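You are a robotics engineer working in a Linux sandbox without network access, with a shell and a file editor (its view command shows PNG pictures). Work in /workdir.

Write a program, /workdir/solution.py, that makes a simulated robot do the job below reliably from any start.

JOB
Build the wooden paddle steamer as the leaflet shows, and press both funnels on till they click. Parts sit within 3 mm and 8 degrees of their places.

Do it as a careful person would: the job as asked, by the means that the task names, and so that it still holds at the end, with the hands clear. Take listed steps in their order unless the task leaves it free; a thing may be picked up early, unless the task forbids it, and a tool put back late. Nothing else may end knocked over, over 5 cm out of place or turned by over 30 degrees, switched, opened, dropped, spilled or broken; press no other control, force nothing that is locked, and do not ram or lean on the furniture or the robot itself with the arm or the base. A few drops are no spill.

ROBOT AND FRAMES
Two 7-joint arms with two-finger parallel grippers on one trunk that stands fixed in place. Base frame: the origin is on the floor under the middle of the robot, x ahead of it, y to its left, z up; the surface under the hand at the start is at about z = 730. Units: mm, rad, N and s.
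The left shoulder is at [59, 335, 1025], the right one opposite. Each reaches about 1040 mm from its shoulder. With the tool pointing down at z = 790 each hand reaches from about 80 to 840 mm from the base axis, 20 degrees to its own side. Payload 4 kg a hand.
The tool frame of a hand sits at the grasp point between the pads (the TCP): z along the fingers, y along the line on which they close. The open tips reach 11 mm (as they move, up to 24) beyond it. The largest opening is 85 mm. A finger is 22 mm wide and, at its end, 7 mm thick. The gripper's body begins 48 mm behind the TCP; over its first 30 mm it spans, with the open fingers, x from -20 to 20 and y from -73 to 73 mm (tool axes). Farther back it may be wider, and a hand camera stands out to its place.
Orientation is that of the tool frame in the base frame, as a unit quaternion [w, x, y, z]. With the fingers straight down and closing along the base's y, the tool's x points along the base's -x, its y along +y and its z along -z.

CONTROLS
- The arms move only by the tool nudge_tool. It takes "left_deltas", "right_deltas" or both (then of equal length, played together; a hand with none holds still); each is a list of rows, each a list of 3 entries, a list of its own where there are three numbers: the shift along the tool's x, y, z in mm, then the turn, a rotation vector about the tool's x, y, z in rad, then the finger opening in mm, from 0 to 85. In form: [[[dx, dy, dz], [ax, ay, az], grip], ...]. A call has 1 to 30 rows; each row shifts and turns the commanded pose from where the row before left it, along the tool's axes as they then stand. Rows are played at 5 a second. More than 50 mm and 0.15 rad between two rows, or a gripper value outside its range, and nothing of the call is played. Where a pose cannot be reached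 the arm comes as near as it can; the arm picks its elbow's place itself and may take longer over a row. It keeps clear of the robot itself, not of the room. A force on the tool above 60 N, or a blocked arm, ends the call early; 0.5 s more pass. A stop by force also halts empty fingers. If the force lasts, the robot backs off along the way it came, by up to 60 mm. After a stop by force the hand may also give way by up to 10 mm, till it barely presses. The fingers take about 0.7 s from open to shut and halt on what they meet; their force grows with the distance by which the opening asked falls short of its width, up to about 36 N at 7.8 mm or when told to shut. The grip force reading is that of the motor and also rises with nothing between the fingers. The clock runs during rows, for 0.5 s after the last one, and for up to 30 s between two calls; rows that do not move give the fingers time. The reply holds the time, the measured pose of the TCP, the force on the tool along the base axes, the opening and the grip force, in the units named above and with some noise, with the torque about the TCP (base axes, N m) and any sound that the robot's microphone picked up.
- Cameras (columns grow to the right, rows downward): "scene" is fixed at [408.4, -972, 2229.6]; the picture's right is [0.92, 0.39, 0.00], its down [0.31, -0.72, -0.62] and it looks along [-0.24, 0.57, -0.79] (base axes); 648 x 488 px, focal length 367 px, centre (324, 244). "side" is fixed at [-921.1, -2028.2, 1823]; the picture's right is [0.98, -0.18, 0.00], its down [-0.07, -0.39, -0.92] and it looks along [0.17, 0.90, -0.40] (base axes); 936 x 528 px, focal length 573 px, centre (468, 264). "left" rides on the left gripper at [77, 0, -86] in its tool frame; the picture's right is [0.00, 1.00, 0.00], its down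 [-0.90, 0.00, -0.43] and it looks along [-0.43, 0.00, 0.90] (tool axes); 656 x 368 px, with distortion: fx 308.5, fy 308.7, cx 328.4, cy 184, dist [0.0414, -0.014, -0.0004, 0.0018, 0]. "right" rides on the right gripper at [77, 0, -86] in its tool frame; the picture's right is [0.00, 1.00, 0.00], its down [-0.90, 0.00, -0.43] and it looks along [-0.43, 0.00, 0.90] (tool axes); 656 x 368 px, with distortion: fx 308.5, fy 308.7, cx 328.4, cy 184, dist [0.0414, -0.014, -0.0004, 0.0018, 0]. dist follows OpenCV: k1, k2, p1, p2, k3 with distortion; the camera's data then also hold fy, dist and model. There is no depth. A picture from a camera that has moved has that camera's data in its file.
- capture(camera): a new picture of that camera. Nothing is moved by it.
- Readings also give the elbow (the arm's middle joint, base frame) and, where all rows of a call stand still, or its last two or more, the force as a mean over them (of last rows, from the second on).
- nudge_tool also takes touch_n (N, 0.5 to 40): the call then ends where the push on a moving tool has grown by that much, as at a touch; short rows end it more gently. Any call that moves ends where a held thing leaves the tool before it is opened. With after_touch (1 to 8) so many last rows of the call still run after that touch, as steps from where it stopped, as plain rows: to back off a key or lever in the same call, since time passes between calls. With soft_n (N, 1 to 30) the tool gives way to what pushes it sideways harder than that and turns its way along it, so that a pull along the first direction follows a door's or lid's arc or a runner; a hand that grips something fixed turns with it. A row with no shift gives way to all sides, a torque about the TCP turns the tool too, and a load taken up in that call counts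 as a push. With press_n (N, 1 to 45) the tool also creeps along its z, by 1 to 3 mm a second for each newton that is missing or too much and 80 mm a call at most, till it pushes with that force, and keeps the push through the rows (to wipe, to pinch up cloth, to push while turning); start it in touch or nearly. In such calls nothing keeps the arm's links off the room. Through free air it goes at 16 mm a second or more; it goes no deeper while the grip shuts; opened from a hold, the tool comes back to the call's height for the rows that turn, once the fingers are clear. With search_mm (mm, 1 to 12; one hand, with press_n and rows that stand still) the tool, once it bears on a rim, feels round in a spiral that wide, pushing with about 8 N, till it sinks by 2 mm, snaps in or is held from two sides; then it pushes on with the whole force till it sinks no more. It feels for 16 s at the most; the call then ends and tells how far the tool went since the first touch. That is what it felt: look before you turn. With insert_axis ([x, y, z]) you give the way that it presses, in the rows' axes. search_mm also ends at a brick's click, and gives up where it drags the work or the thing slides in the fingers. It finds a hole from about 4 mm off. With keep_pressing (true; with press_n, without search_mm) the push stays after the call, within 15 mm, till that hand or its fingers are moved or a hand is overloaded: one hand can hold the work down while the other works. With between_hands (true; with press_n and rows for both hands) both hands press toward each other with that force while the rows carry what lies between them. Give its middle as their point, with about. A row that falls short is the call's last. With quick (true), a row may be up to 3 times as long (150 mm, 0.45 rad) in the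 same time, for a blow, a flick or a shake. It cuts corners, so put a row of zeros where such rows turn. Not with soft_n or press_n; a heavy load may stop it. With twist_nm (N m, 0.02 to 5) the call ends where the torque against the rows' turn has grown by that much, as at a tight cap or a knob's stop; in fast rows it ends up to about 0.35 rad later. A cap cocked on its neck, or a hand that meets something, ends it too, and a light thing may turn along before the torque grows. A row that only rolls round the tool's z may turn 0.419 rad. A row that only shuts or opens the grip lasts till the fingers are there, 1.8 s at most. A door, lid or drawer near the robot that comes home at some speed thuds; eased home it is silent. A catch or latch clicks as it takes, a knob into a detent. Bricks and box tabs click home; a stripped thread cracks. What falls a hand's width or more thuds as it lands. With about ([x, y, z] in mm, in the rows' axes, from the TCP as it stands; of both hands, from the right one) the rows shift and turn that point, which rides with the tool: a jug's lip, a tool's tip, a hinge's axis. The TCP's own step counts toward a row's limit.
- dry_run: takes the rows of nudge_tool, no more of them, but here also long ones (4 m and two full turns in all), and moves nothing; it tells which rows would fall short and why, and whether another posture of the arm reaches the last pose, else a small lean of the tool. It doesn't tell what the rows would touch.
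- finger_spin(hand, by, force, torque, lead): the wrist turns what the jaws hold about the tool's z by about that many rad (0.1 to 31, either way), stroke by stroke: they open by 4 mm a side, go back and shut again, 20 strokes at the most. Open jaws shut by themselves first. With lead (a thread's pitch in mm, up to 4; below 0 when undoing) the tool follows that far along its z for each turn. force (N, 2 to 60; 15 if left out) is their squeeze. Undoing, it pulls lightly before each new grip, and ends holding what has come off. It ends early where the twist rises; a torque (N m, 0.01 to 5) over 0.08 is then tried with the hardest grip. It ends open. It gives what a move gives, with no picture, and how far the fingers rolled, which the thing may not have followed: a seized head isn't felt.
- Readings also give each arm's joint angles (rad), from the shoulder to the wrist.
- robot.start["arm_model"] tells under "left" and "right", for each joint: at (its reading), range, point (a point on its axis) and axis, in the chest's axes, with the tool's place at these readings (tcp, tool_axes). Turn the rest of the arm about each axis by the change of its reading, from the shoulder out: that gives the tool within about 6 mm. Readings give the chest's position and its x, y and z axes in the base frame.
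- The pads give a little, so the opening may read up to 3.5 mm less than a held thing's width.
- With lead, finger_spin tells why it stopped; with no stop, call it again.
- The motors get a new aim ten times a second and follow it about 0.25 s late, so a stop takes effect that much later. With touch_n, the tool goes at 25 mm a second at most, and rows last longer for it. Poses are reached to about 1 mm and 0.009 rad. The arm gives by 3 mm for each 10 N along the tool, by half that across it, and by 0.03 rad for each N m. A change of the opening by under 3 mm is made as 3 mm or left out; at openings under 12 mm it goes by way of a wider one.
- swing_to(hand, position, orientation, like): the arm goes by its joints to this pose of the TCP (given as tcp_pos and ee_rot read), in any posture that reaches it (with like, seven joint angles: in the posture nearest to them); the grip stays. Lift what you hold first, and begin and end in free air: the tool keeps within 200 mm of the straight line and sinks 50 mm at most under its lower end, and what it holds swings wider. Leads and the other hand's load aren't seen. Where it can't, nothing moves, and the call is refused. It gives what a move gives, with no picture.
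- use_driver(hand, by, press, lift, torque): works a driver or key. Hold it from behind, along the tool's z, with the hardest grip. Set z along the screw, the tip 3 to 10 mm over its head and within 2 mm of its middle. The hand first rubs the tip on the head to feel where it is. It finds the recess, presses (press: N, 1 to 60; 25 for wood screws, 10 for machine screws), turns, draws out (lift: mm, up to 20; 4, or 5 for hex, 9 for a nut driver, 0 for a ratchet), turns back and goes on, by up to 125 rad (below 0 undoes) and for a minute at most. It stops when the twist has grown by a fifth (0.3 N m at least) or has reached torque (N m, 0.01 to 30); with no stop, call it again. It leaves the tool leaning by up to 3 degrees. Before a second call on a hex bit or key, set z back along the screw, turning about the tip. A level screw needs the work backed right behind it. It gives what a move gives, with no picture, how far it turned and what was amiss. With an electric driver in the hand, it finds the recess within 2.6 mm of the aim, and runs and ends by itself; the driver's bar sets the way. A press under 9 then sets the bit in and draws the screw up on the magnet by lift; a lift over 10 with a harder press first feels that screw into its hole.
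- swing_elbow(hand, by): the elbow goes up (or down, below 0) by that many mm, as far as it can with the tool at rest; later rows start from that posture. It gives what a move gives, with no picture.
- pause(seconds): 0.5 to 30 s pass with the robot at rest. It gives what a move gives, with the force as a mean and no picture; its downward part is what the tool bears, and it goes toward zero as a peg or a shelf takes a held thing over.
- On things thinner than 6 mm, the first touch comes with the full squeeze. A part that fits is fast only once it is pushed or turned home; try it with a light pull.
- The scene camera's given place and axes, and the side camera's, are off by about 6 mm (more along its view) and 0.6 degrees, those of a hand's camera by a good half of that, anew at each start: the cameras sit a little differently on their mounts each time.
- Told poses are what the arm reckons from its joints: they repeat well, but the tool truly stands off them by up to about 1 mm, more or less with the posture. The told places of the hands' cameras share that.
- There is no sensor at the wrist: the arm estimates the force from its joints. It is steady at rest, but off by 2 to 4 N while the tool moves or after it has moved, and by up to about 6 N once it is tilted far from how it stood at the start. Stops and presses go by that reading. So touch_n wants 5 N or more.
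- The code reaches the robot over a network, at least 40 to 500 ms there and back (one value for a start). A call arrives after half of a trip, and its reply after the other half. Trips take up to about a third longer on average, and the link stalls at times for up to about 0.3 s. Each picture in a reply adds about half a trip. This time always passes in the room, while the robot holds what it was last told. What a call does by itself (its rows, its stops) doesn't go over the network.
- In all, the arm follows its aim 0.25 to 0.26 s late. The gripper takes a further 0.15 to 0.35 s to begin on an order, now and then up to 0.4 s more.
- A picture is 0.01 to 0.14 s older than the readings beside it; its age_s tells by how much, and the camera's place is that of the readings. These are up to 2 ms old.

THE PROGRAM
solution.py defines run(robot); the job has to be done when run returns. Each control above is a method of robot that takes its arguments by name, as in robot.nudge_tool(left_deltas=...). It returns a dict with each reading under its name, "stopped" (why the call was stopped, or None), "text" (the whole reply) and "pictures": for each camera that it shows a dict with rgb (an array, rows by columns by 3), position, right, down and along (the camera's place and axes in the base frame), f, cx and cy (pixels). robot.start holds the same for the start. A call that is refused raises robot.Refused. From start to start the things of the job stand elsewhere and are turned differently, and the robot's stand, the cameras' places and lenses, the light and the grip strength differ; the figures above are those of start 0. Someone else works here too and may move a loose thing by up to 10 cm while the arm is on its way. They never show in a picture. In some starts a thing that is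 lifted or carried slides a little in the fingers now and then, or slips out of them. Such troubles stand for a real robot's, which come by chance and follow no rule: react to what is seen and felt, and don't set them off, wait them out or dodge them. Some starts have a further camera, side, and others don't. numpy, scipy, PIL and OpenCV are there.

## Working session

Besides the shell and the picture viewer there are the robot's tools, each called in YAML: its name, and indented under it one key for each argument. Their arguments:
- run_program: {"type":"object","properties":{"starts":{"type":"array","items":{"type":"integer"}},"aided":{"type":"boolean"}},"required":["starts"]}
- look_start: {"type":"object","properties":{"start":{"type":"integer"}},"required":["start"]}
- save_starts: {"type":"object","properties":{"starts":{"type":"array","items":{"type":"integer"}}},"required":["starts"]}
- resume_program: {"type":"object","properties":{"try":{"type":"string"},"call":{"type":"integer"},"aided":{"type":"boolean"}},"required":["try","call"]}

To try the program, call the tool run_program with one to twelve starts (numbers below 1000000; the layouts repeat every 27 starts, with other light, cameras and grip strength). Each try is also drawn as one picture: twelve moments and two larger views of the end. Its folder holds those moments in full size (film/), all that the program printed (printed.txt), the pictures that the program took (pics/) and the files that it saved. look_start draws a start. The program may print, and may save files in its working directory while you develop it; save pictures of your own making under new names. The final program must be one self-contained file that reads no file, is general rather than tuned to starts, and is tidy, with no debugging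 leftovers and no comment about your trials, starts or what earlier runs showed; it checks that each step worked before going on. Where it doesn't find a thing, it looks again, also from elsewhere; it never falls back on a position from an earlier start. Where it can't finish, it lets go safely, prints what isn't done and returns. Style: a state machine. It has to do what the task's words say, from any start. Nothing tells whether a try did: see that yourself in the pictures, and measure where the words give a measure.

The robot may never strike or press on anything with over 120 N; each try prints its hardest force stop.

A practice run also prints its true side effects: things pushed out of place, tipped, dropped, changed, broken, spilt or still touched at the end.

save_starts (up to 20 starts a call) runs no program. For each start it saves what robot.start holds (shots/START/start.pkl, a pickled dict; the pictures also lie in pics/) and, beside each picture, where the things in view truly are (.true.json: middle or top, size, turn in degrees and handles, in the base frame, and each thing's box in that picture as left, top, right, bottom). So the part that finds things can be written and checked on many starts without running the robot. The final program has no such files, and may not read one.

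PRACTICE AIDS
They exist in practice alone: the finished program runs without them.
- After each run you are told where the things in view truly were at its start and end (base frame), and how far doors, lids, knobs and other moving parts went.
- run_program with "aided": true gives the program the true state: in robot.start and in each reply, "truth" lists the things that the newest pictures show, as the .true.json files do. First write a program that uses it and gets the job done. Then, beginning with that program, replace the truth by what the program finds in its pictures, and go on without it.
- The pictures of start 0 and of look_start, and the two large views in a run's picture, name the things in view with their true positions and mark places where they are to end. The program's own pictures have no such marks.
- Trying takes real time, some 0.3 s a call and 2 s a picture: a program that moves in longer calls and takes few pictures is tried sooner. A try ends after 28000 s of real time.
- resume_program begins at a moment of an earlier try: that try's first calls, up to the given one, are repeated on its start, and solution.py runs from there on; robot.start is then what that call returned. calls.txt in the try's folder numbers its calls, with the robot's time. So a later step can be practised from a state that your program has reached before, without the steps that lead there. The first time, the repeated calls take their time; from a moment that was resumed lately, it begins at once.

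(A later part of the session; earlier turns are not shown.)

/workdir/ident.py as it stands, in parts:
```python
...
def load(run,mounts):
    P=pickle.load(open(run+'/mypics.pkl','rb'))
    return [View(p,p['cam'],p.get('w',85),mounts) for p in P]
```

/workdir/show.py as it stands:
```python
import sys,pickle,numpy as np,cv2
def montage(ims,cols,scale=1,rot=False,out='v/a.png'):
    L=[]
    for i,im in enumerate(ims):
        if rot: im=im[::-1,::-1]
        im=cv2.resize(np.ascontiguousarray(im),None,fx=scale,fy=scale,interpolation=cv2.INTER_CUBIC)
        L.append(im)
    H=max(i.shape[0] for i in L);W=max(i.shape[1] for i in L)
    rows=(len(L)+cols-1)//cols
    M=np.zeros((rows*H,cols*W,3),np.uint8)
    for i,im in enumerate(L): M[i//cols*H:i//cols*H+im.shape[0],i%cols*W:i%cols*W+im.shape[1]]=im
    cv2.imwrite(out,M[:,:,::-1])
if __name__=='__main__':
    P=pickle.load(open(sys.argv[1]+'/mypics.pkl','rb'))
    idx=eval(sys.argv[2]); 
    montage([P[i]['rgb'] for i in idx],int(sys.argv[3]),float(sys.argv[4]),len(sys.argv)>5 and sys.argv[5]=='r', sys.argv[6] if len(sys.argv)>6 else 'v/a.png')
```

View /workdir/start0/pics/000_scene.png

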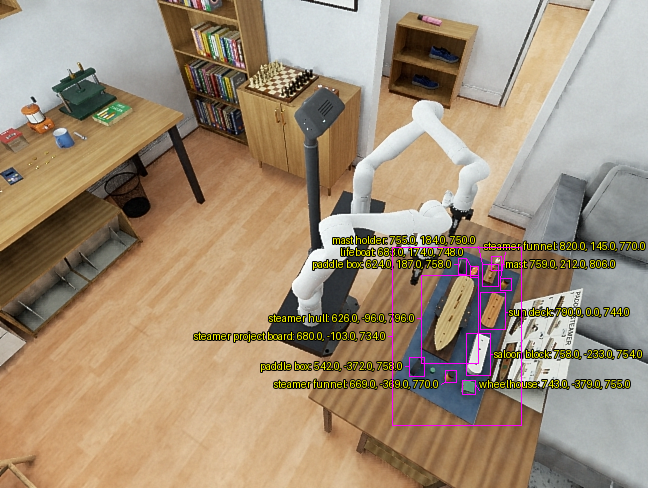

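```bash
cd /workdir; cat shots/0/pics/000_scene.true.json | head -c 5000; cat shots/0/pics/000_left.json
```

```text
{"time_s": 0.0, "things": [{"name": "steamer hull", "centre": [626.0, -96.0, 796.0], "size": [410.0, 140.0, 114.0], "yaw": -98.0, "tilt": 0, "foot_top_z": [739.0, 853.0], "box": [421, 275, 478, 363]}, {"name": "saloon block", "centre": [758.0, -233.0, 754.0], "size": [170.0, 50.0, 30.0], "yaw": -95.0, "tilt": 0, "foot_top_z": [739.0, 769.0], "box": [466, 333, 490, 375]}, {"name": "sun deck", "centre": [790.0, 0.0, 744.0], "size": [182.0, 56.0, 10.0], "yaw": -100.0, "tilt": 0, "foot_top_z": [739.0, 749.0], "box": [480, 292, 505, 329]}, {"name": "wheelhouse", "centre": [743.0, -379.0, 755.0], "size": [40.0, 40.0, 32.0], "yaw": -86.0, "tilt": 0, "foot_top_z": [739.0, 771.0], "box": [462, 380, 475, 394]}, {"name": "paddle box", "centre": [624.0, 187.0, 758.0], "size": [76.0, 22.0, 38.0], "yaw": -90.0, "tilt": 0, "foot_top_z": [739.0, 777.0], "box": [458, 258, 466, 274]}, {"name": "paddle box", "centre": [542.0, -372.0, 758.0], "size": [76.0, 22.0, 38.0], "yaw": -108.0, "tilt": 0, "foot_top_z": [739.0, 777.0], "box": [409, 357, 424, 376]}, {"name": "lifeboat", "centre": [683.0, 174.0, 748.0], "size": [62.0, 24.0, 18.0], "yaw": -104.0, "tilt": 0, "foot_top_z": [739.0, 757.0], "box": [470, 266, 478, 277]}, {"name": "capstan", "centre": [604.0, -365.0, 749.0], "size": [18.0, 18.0, 21.0], "yaw": -98.0, "tilt": 0, "foot_top_z": [739.0, 760.0]}, {"name": "mast", "centre": [759.0, 212.0, 806.0], "size": [16.0, 16.0, 119.0], "yaw": -98.0, "tilt": 0, "foot_top_z": [747.0, 866.0], "box": [491, 256, 501, 270]}, {"name": "flagstaff", "centre": [743.0, 158.0, 785.0], "size": [31.0, 14.0, 76.0], "yaw": -8.0, "tilt": 0, "foot_top_z": [747.0, 823.0]}, {"name": "steamer funnel",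 "centre": [820.0, 145.0, 770.0], "size": [26.0, 26.0, 62.0], "yaw": -98.0, "tilt": 0, "foot_top_z": [739.0, 801.0], "box": [500, 278, 511, 290]}, {"name": "steamer funnel", "centre": [669.0, -369.0, 770.0], "size": [26.0, 26.0, 62.0], "yaw": -98.0, "tilt": 0, "foot_top_z": [739.0, 801.0], "box": [445, 370, 456, 382]}, {"name": "mast holder", "centre": [755.0, 184.0, 750.0], "size": [104.0, 42.0, 22.0], "yaw": -98.0, "tilt": 0, "foot_top_z": [739.0, 761.0], "box": [482, 264, 498, 286]}, {"name": "steamer project board", "centre": [680.0, -103.0, 734.0], "size": [760.0, 325.0, 9.0], "yaw": -98.0, "tilt": 0, "foot_top_z": [730.0, 739.0], "box": [392, 247, 521, 425]}]}{"position": [438.1, 171.3, 1088.9], "right": [-0.0007, 1.0, 0.0007], "down": [0.9017, 0.0004, 0.4324], "along": [0.4324, 0.001, -0.9017], "f": 308.5, "cx": 328.4, "cy": 184.0, "fy": 308.7, "dist": [0.0414, -0.014, -0.0004, 0.0018, 0], "model": "radial", "age_s": 0.135}
```

```bash
cd /workdir; python show.py runs/005_start0 "range(0,12)" 3 1 n v/a.png; python show.py runs/005_start0 "range(12,26)" 3 1 n v/b.png; python show.py runs/008_start0 "range(0,15)" 3 1 n v/c.png; python -c "
import pickle
print(len(pickle.load(open('runs/008_start0/mypics.pkl','rb'))))"
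```

```text
32
```

View /workdir/v/a.png

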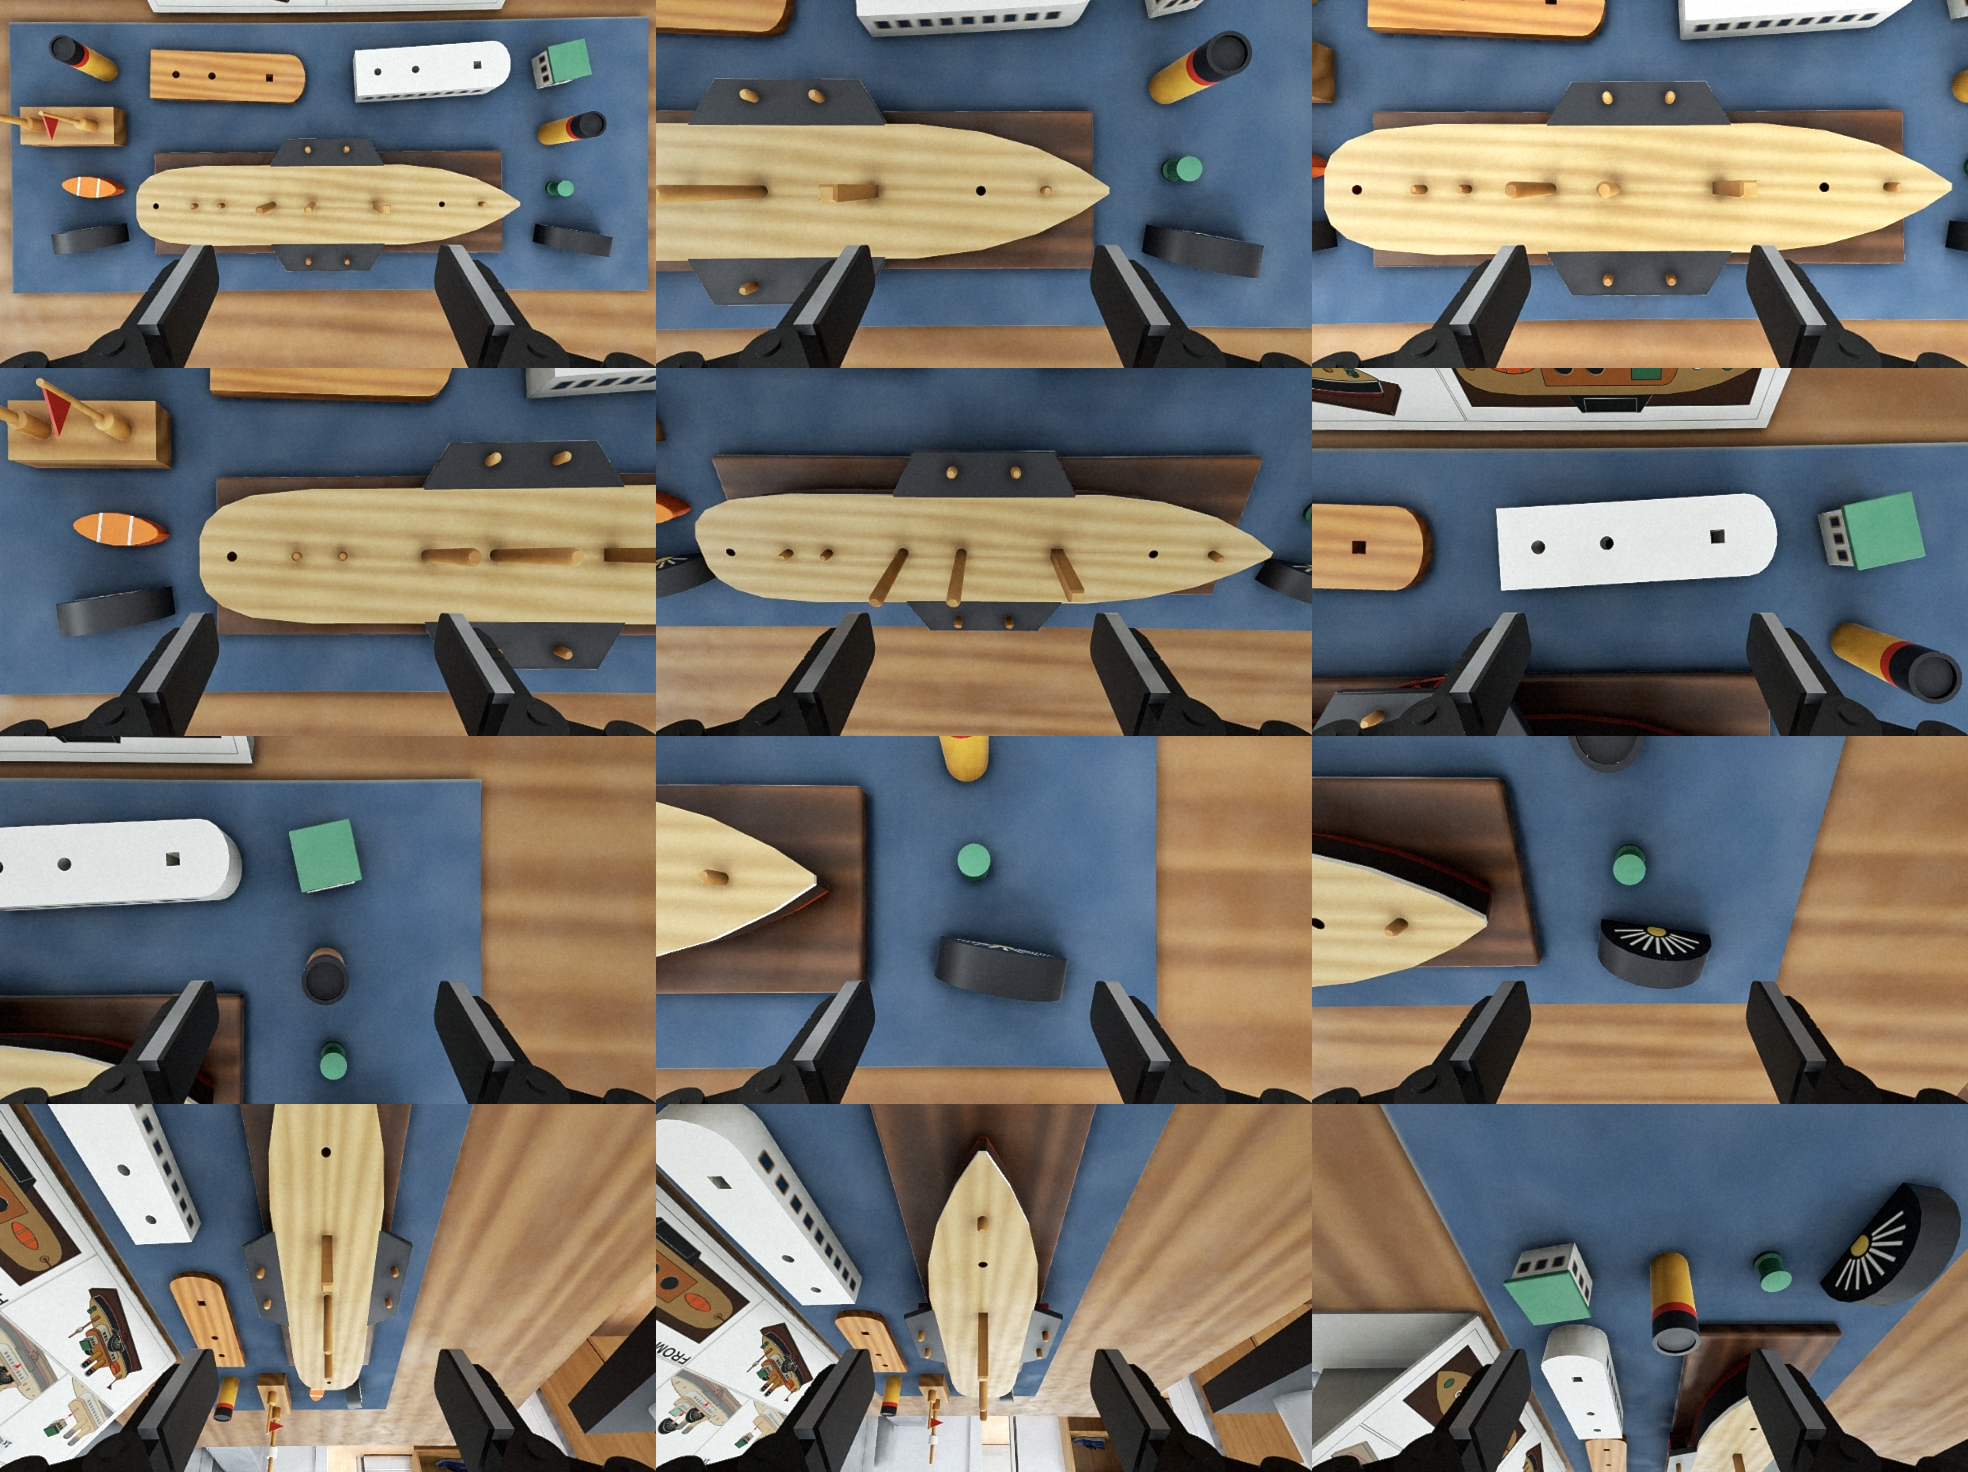

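View /workdir/v/b.png

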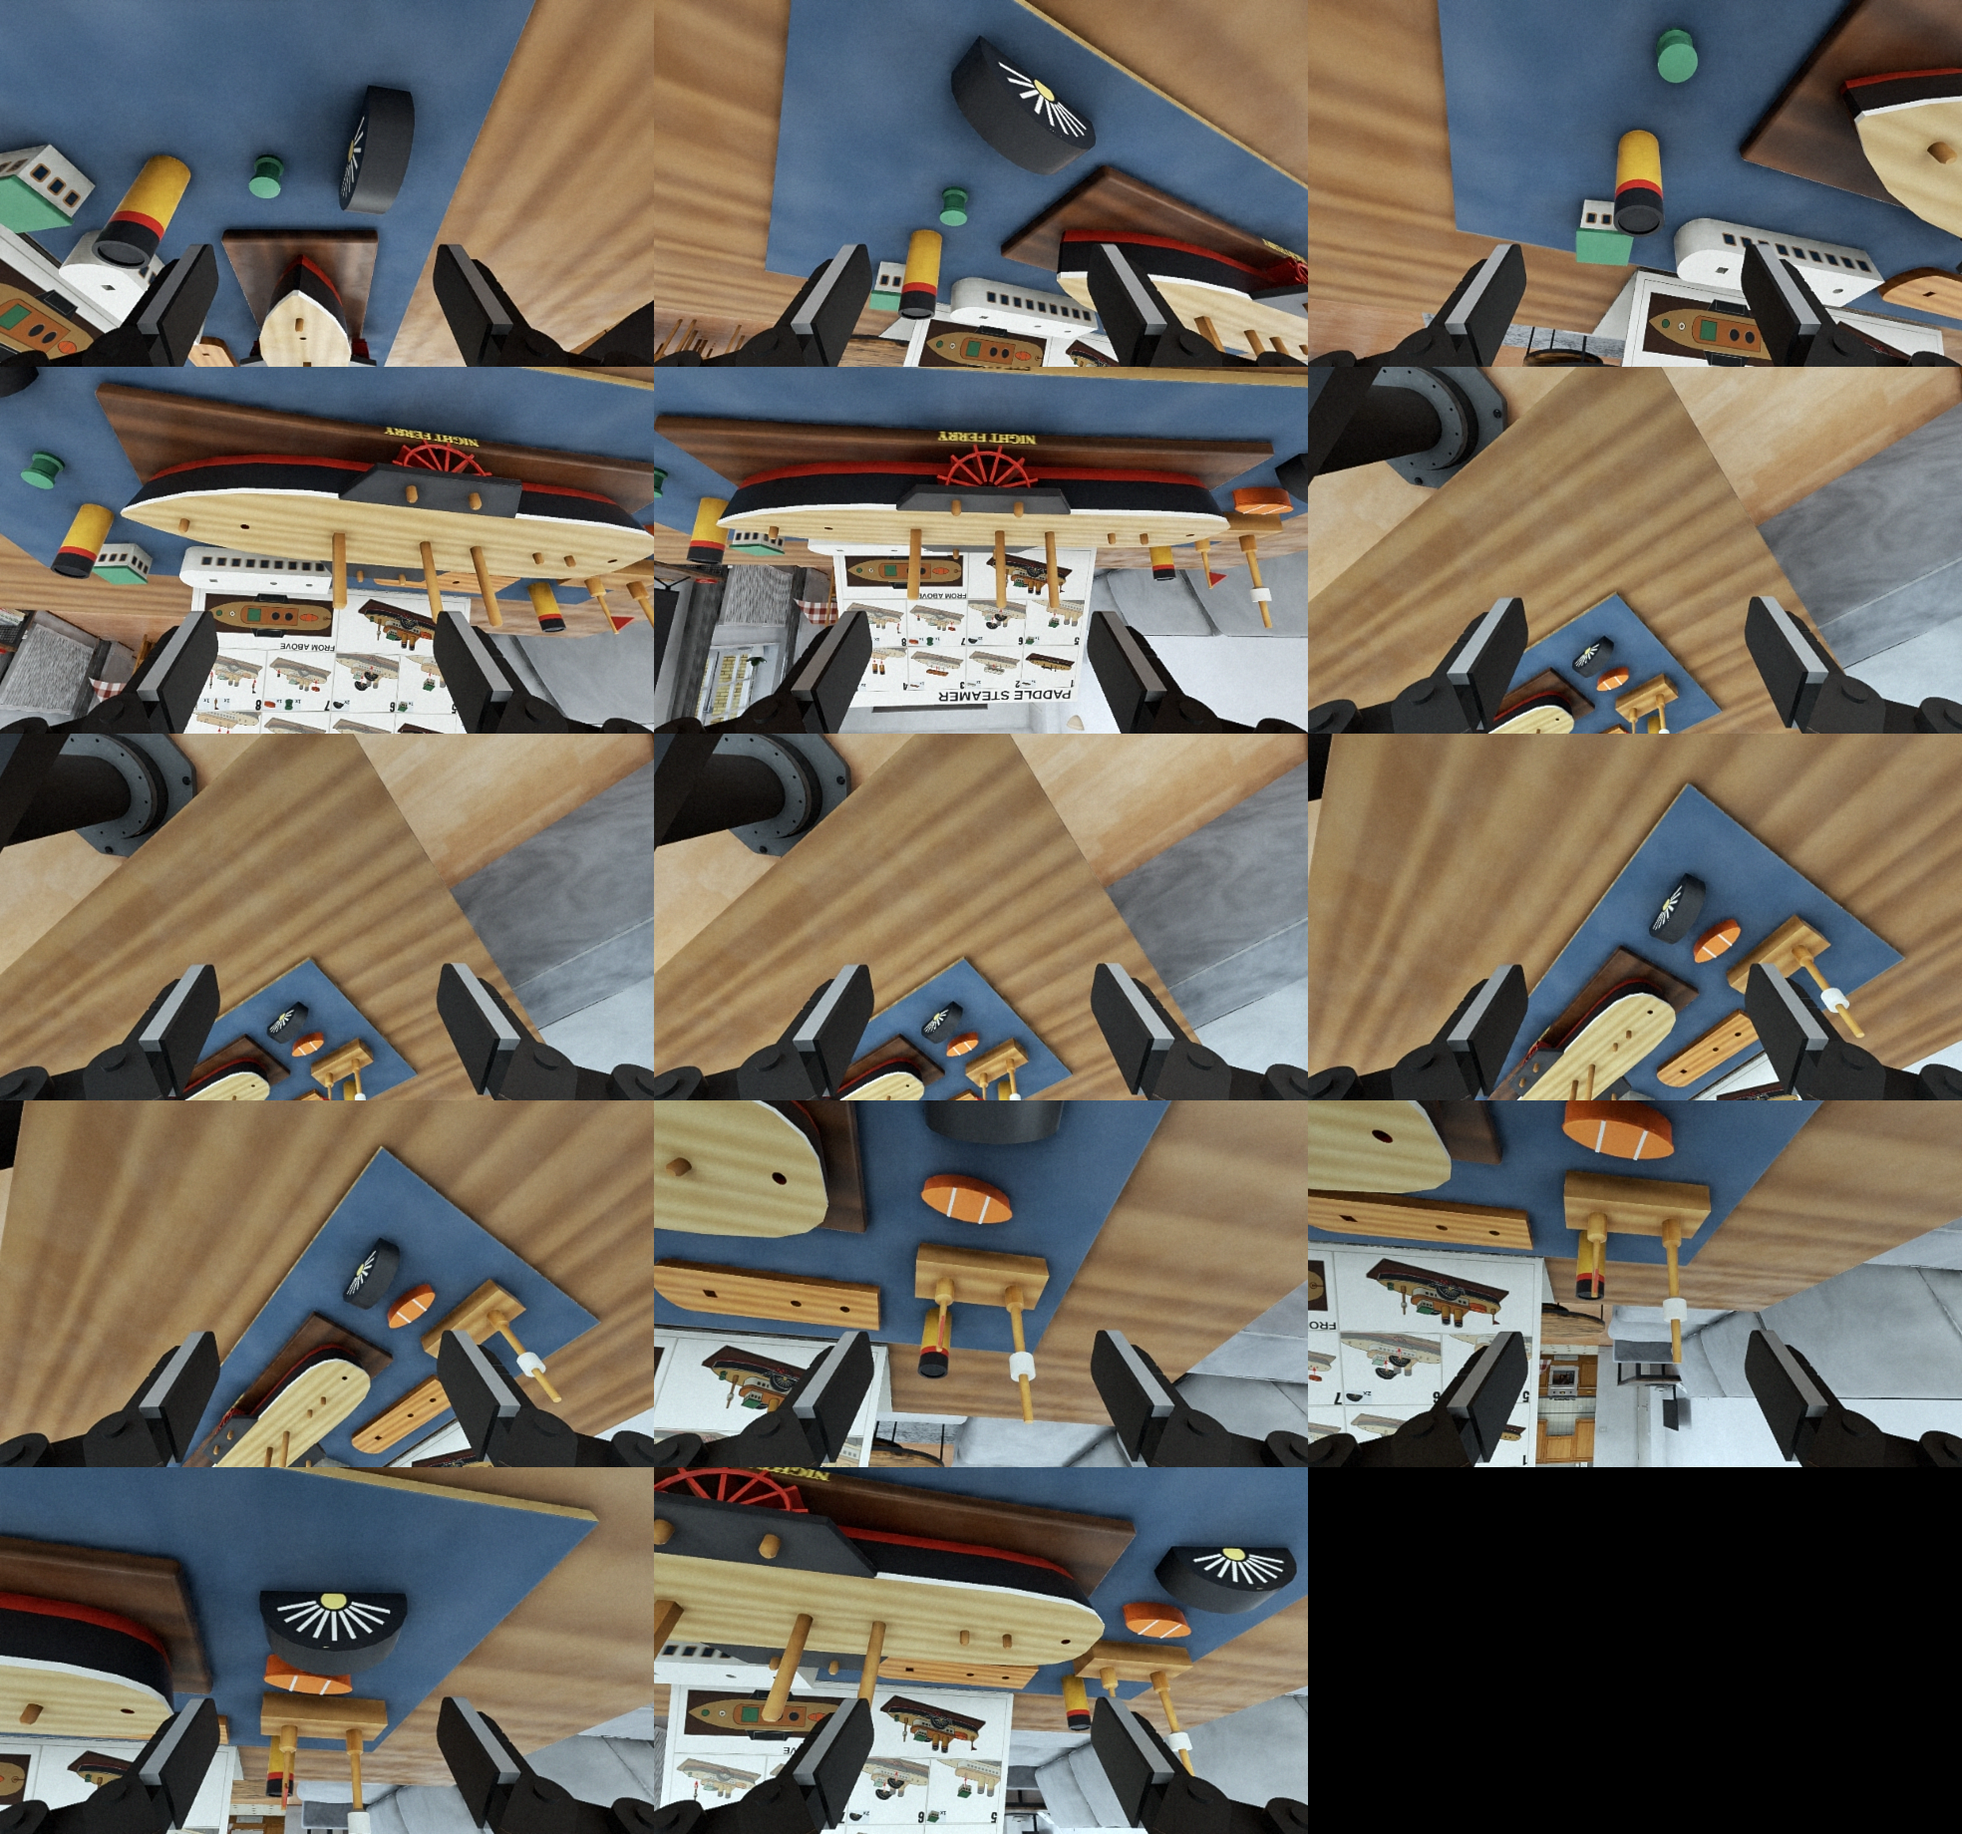

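View /workdir/v/c.png

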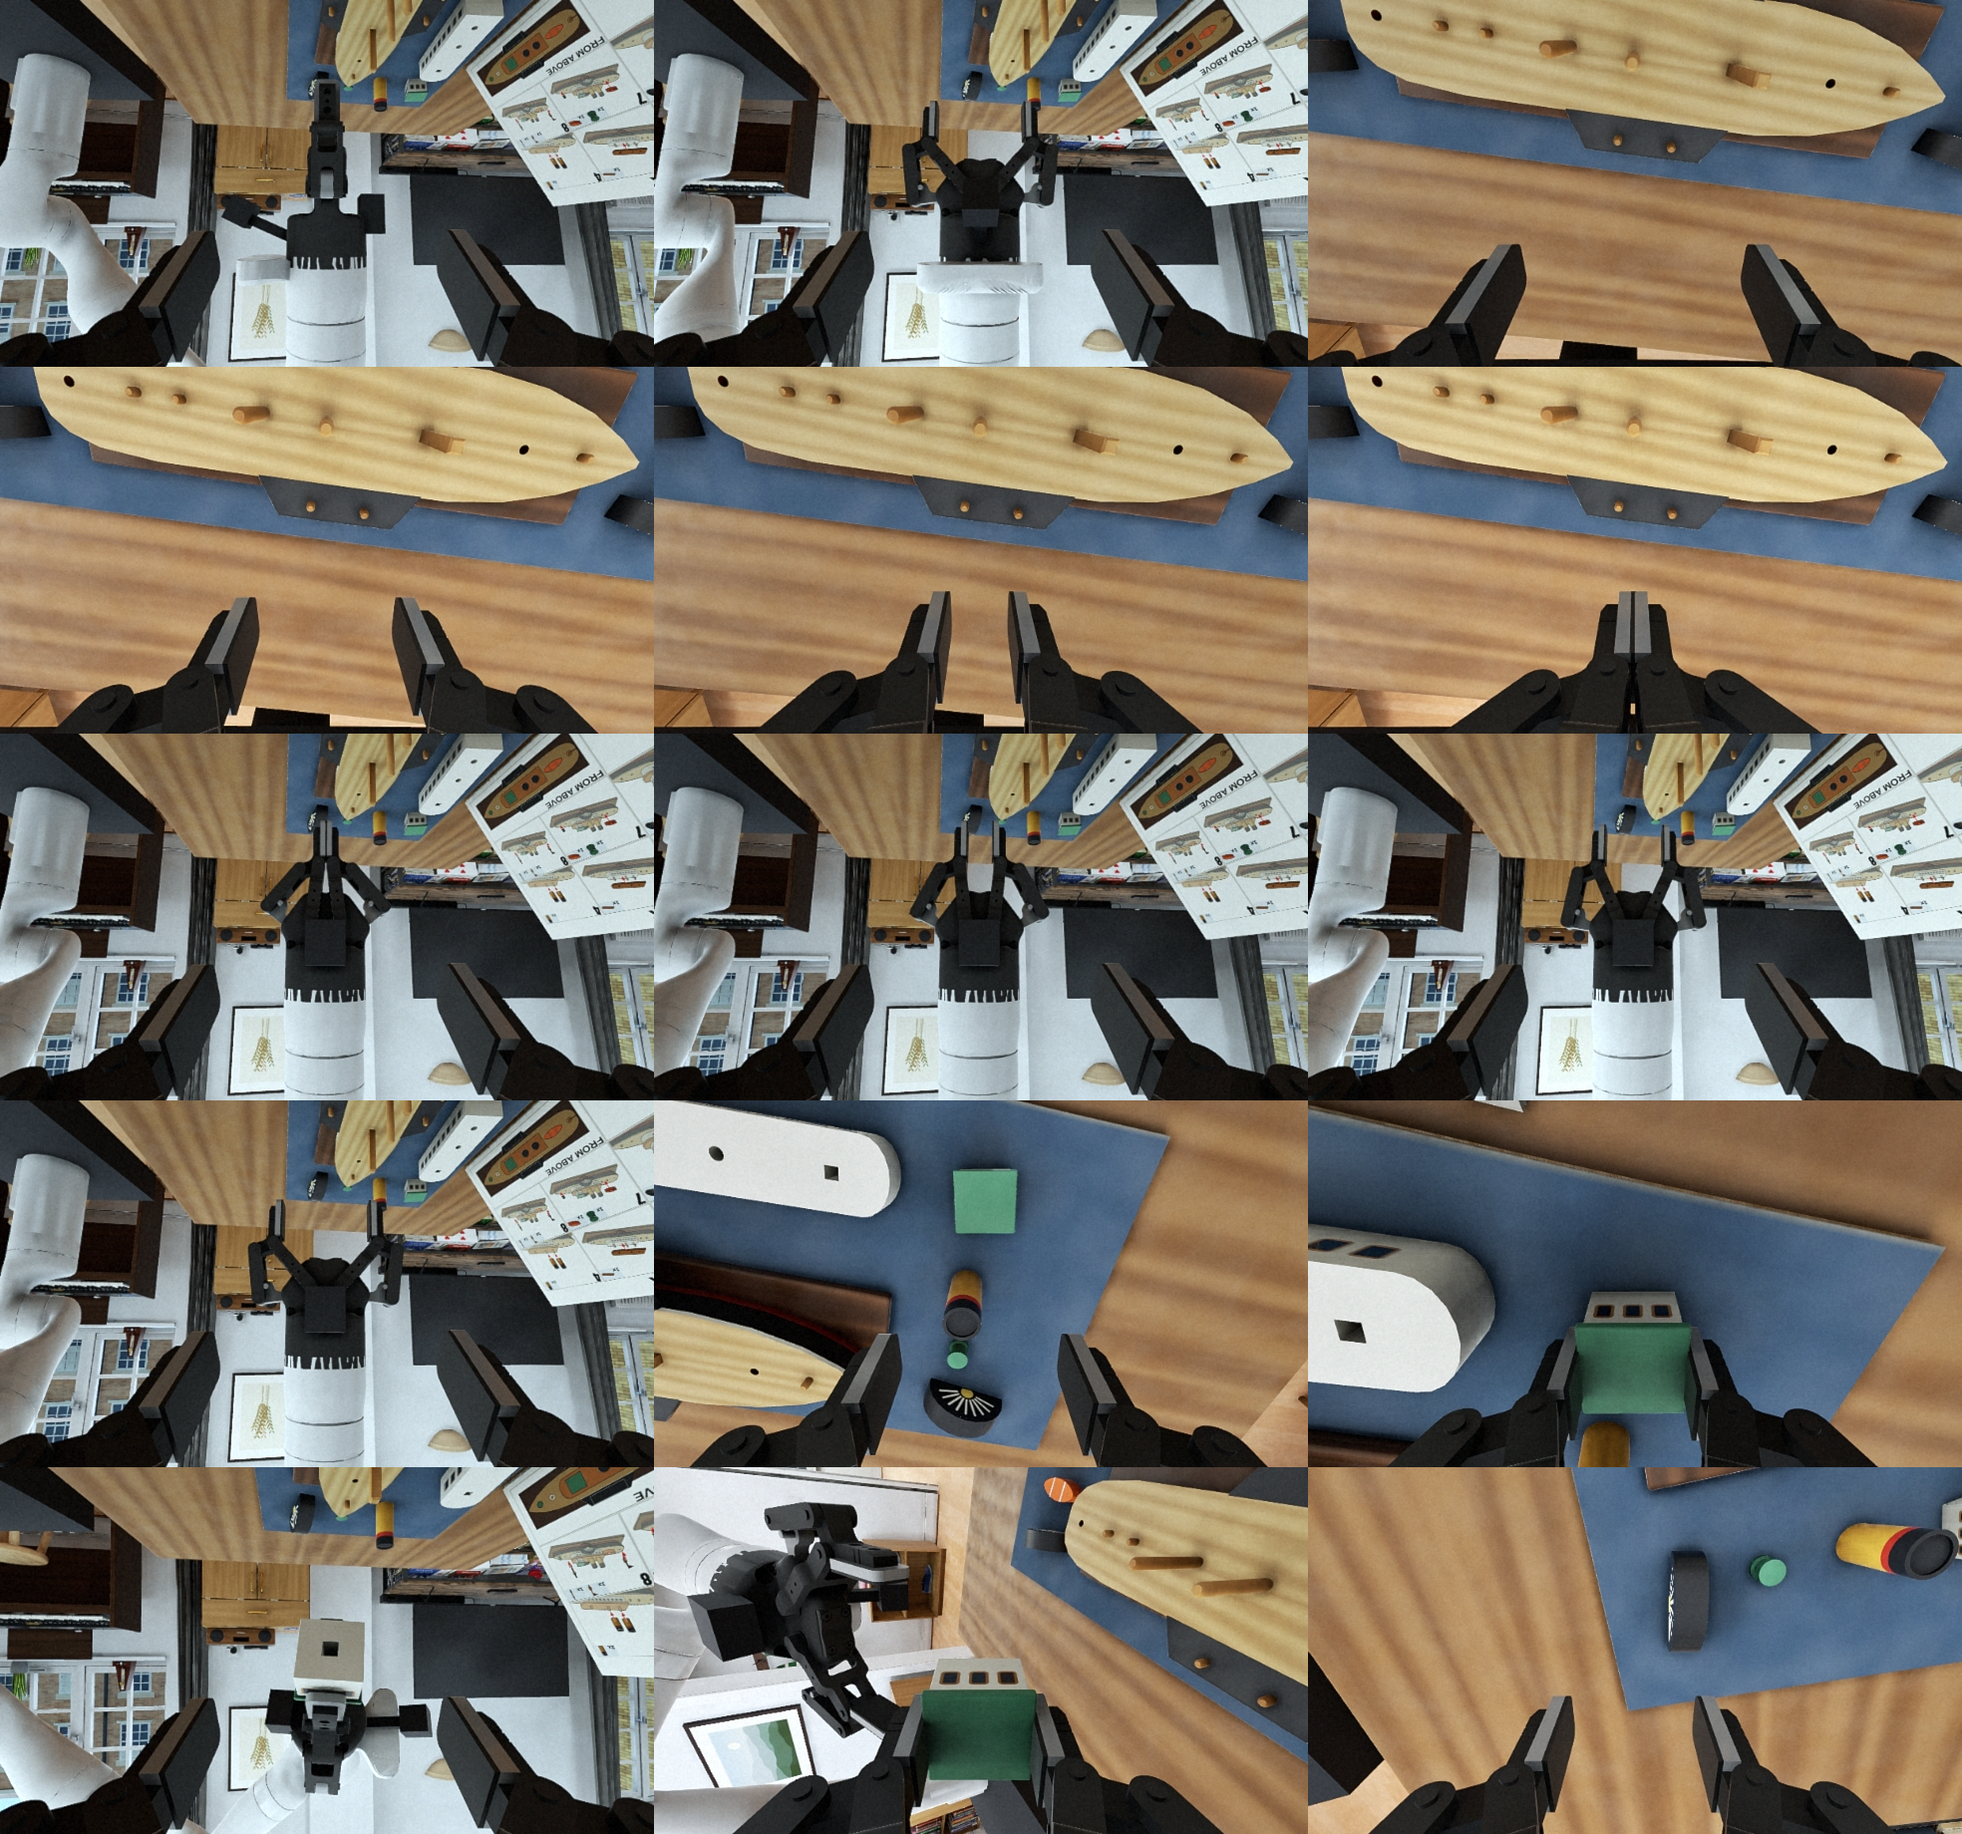

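```bash
cd /workdir; python show.py runs/008_start0 "[15,17,18,19,20,22,23,24,26,27,28,29]" 3 0.8 n v/c.png; grep -v "^  " runs/008_start0/printed.txt | grep -n "grip\|stopp" | head -20; sed -n 1,12p runs/008_start0/calls.txt | cut -c1-250
```

```text
7:grip 39.5 35.7 [-1.3, -1.3, 2.0]
21:grip 22.1 35.5 [0.2, -0.4, 2.9]
34:stopped stopped in row 3 (right hand): the force on the tool changed by as much as was asked; the commanded pose now lies on the row's line, as far along as the tool got
40:grip 26.0 35.4 [-0.7, -0.7, 2.1]
54:grip 49.9 35.7 [0.2, 0.4, 2.1]
70:stopped stopped in row 3 (left hand): the force on the tool changed by as much as was asked; the commanded pose now lies on the row's line, as far along as the tool got
76:grip 15.6 35.7 [0.2, 0.7, 1.4]
1 0.1 s dry_run
2 1.7 s nudge_tool
3 6.3 s nudge_tool
4 6.3 s dry_run
5 8.7 s nudge_tool
6 8.7 s dry_run
7 10.9 s nudge_tool
8 10.9 s capture
9 12.7 s nudge_tool
10 12.8 s capture
11 14.8 s nudge_tool
12 16.4 s nudge_tool
```

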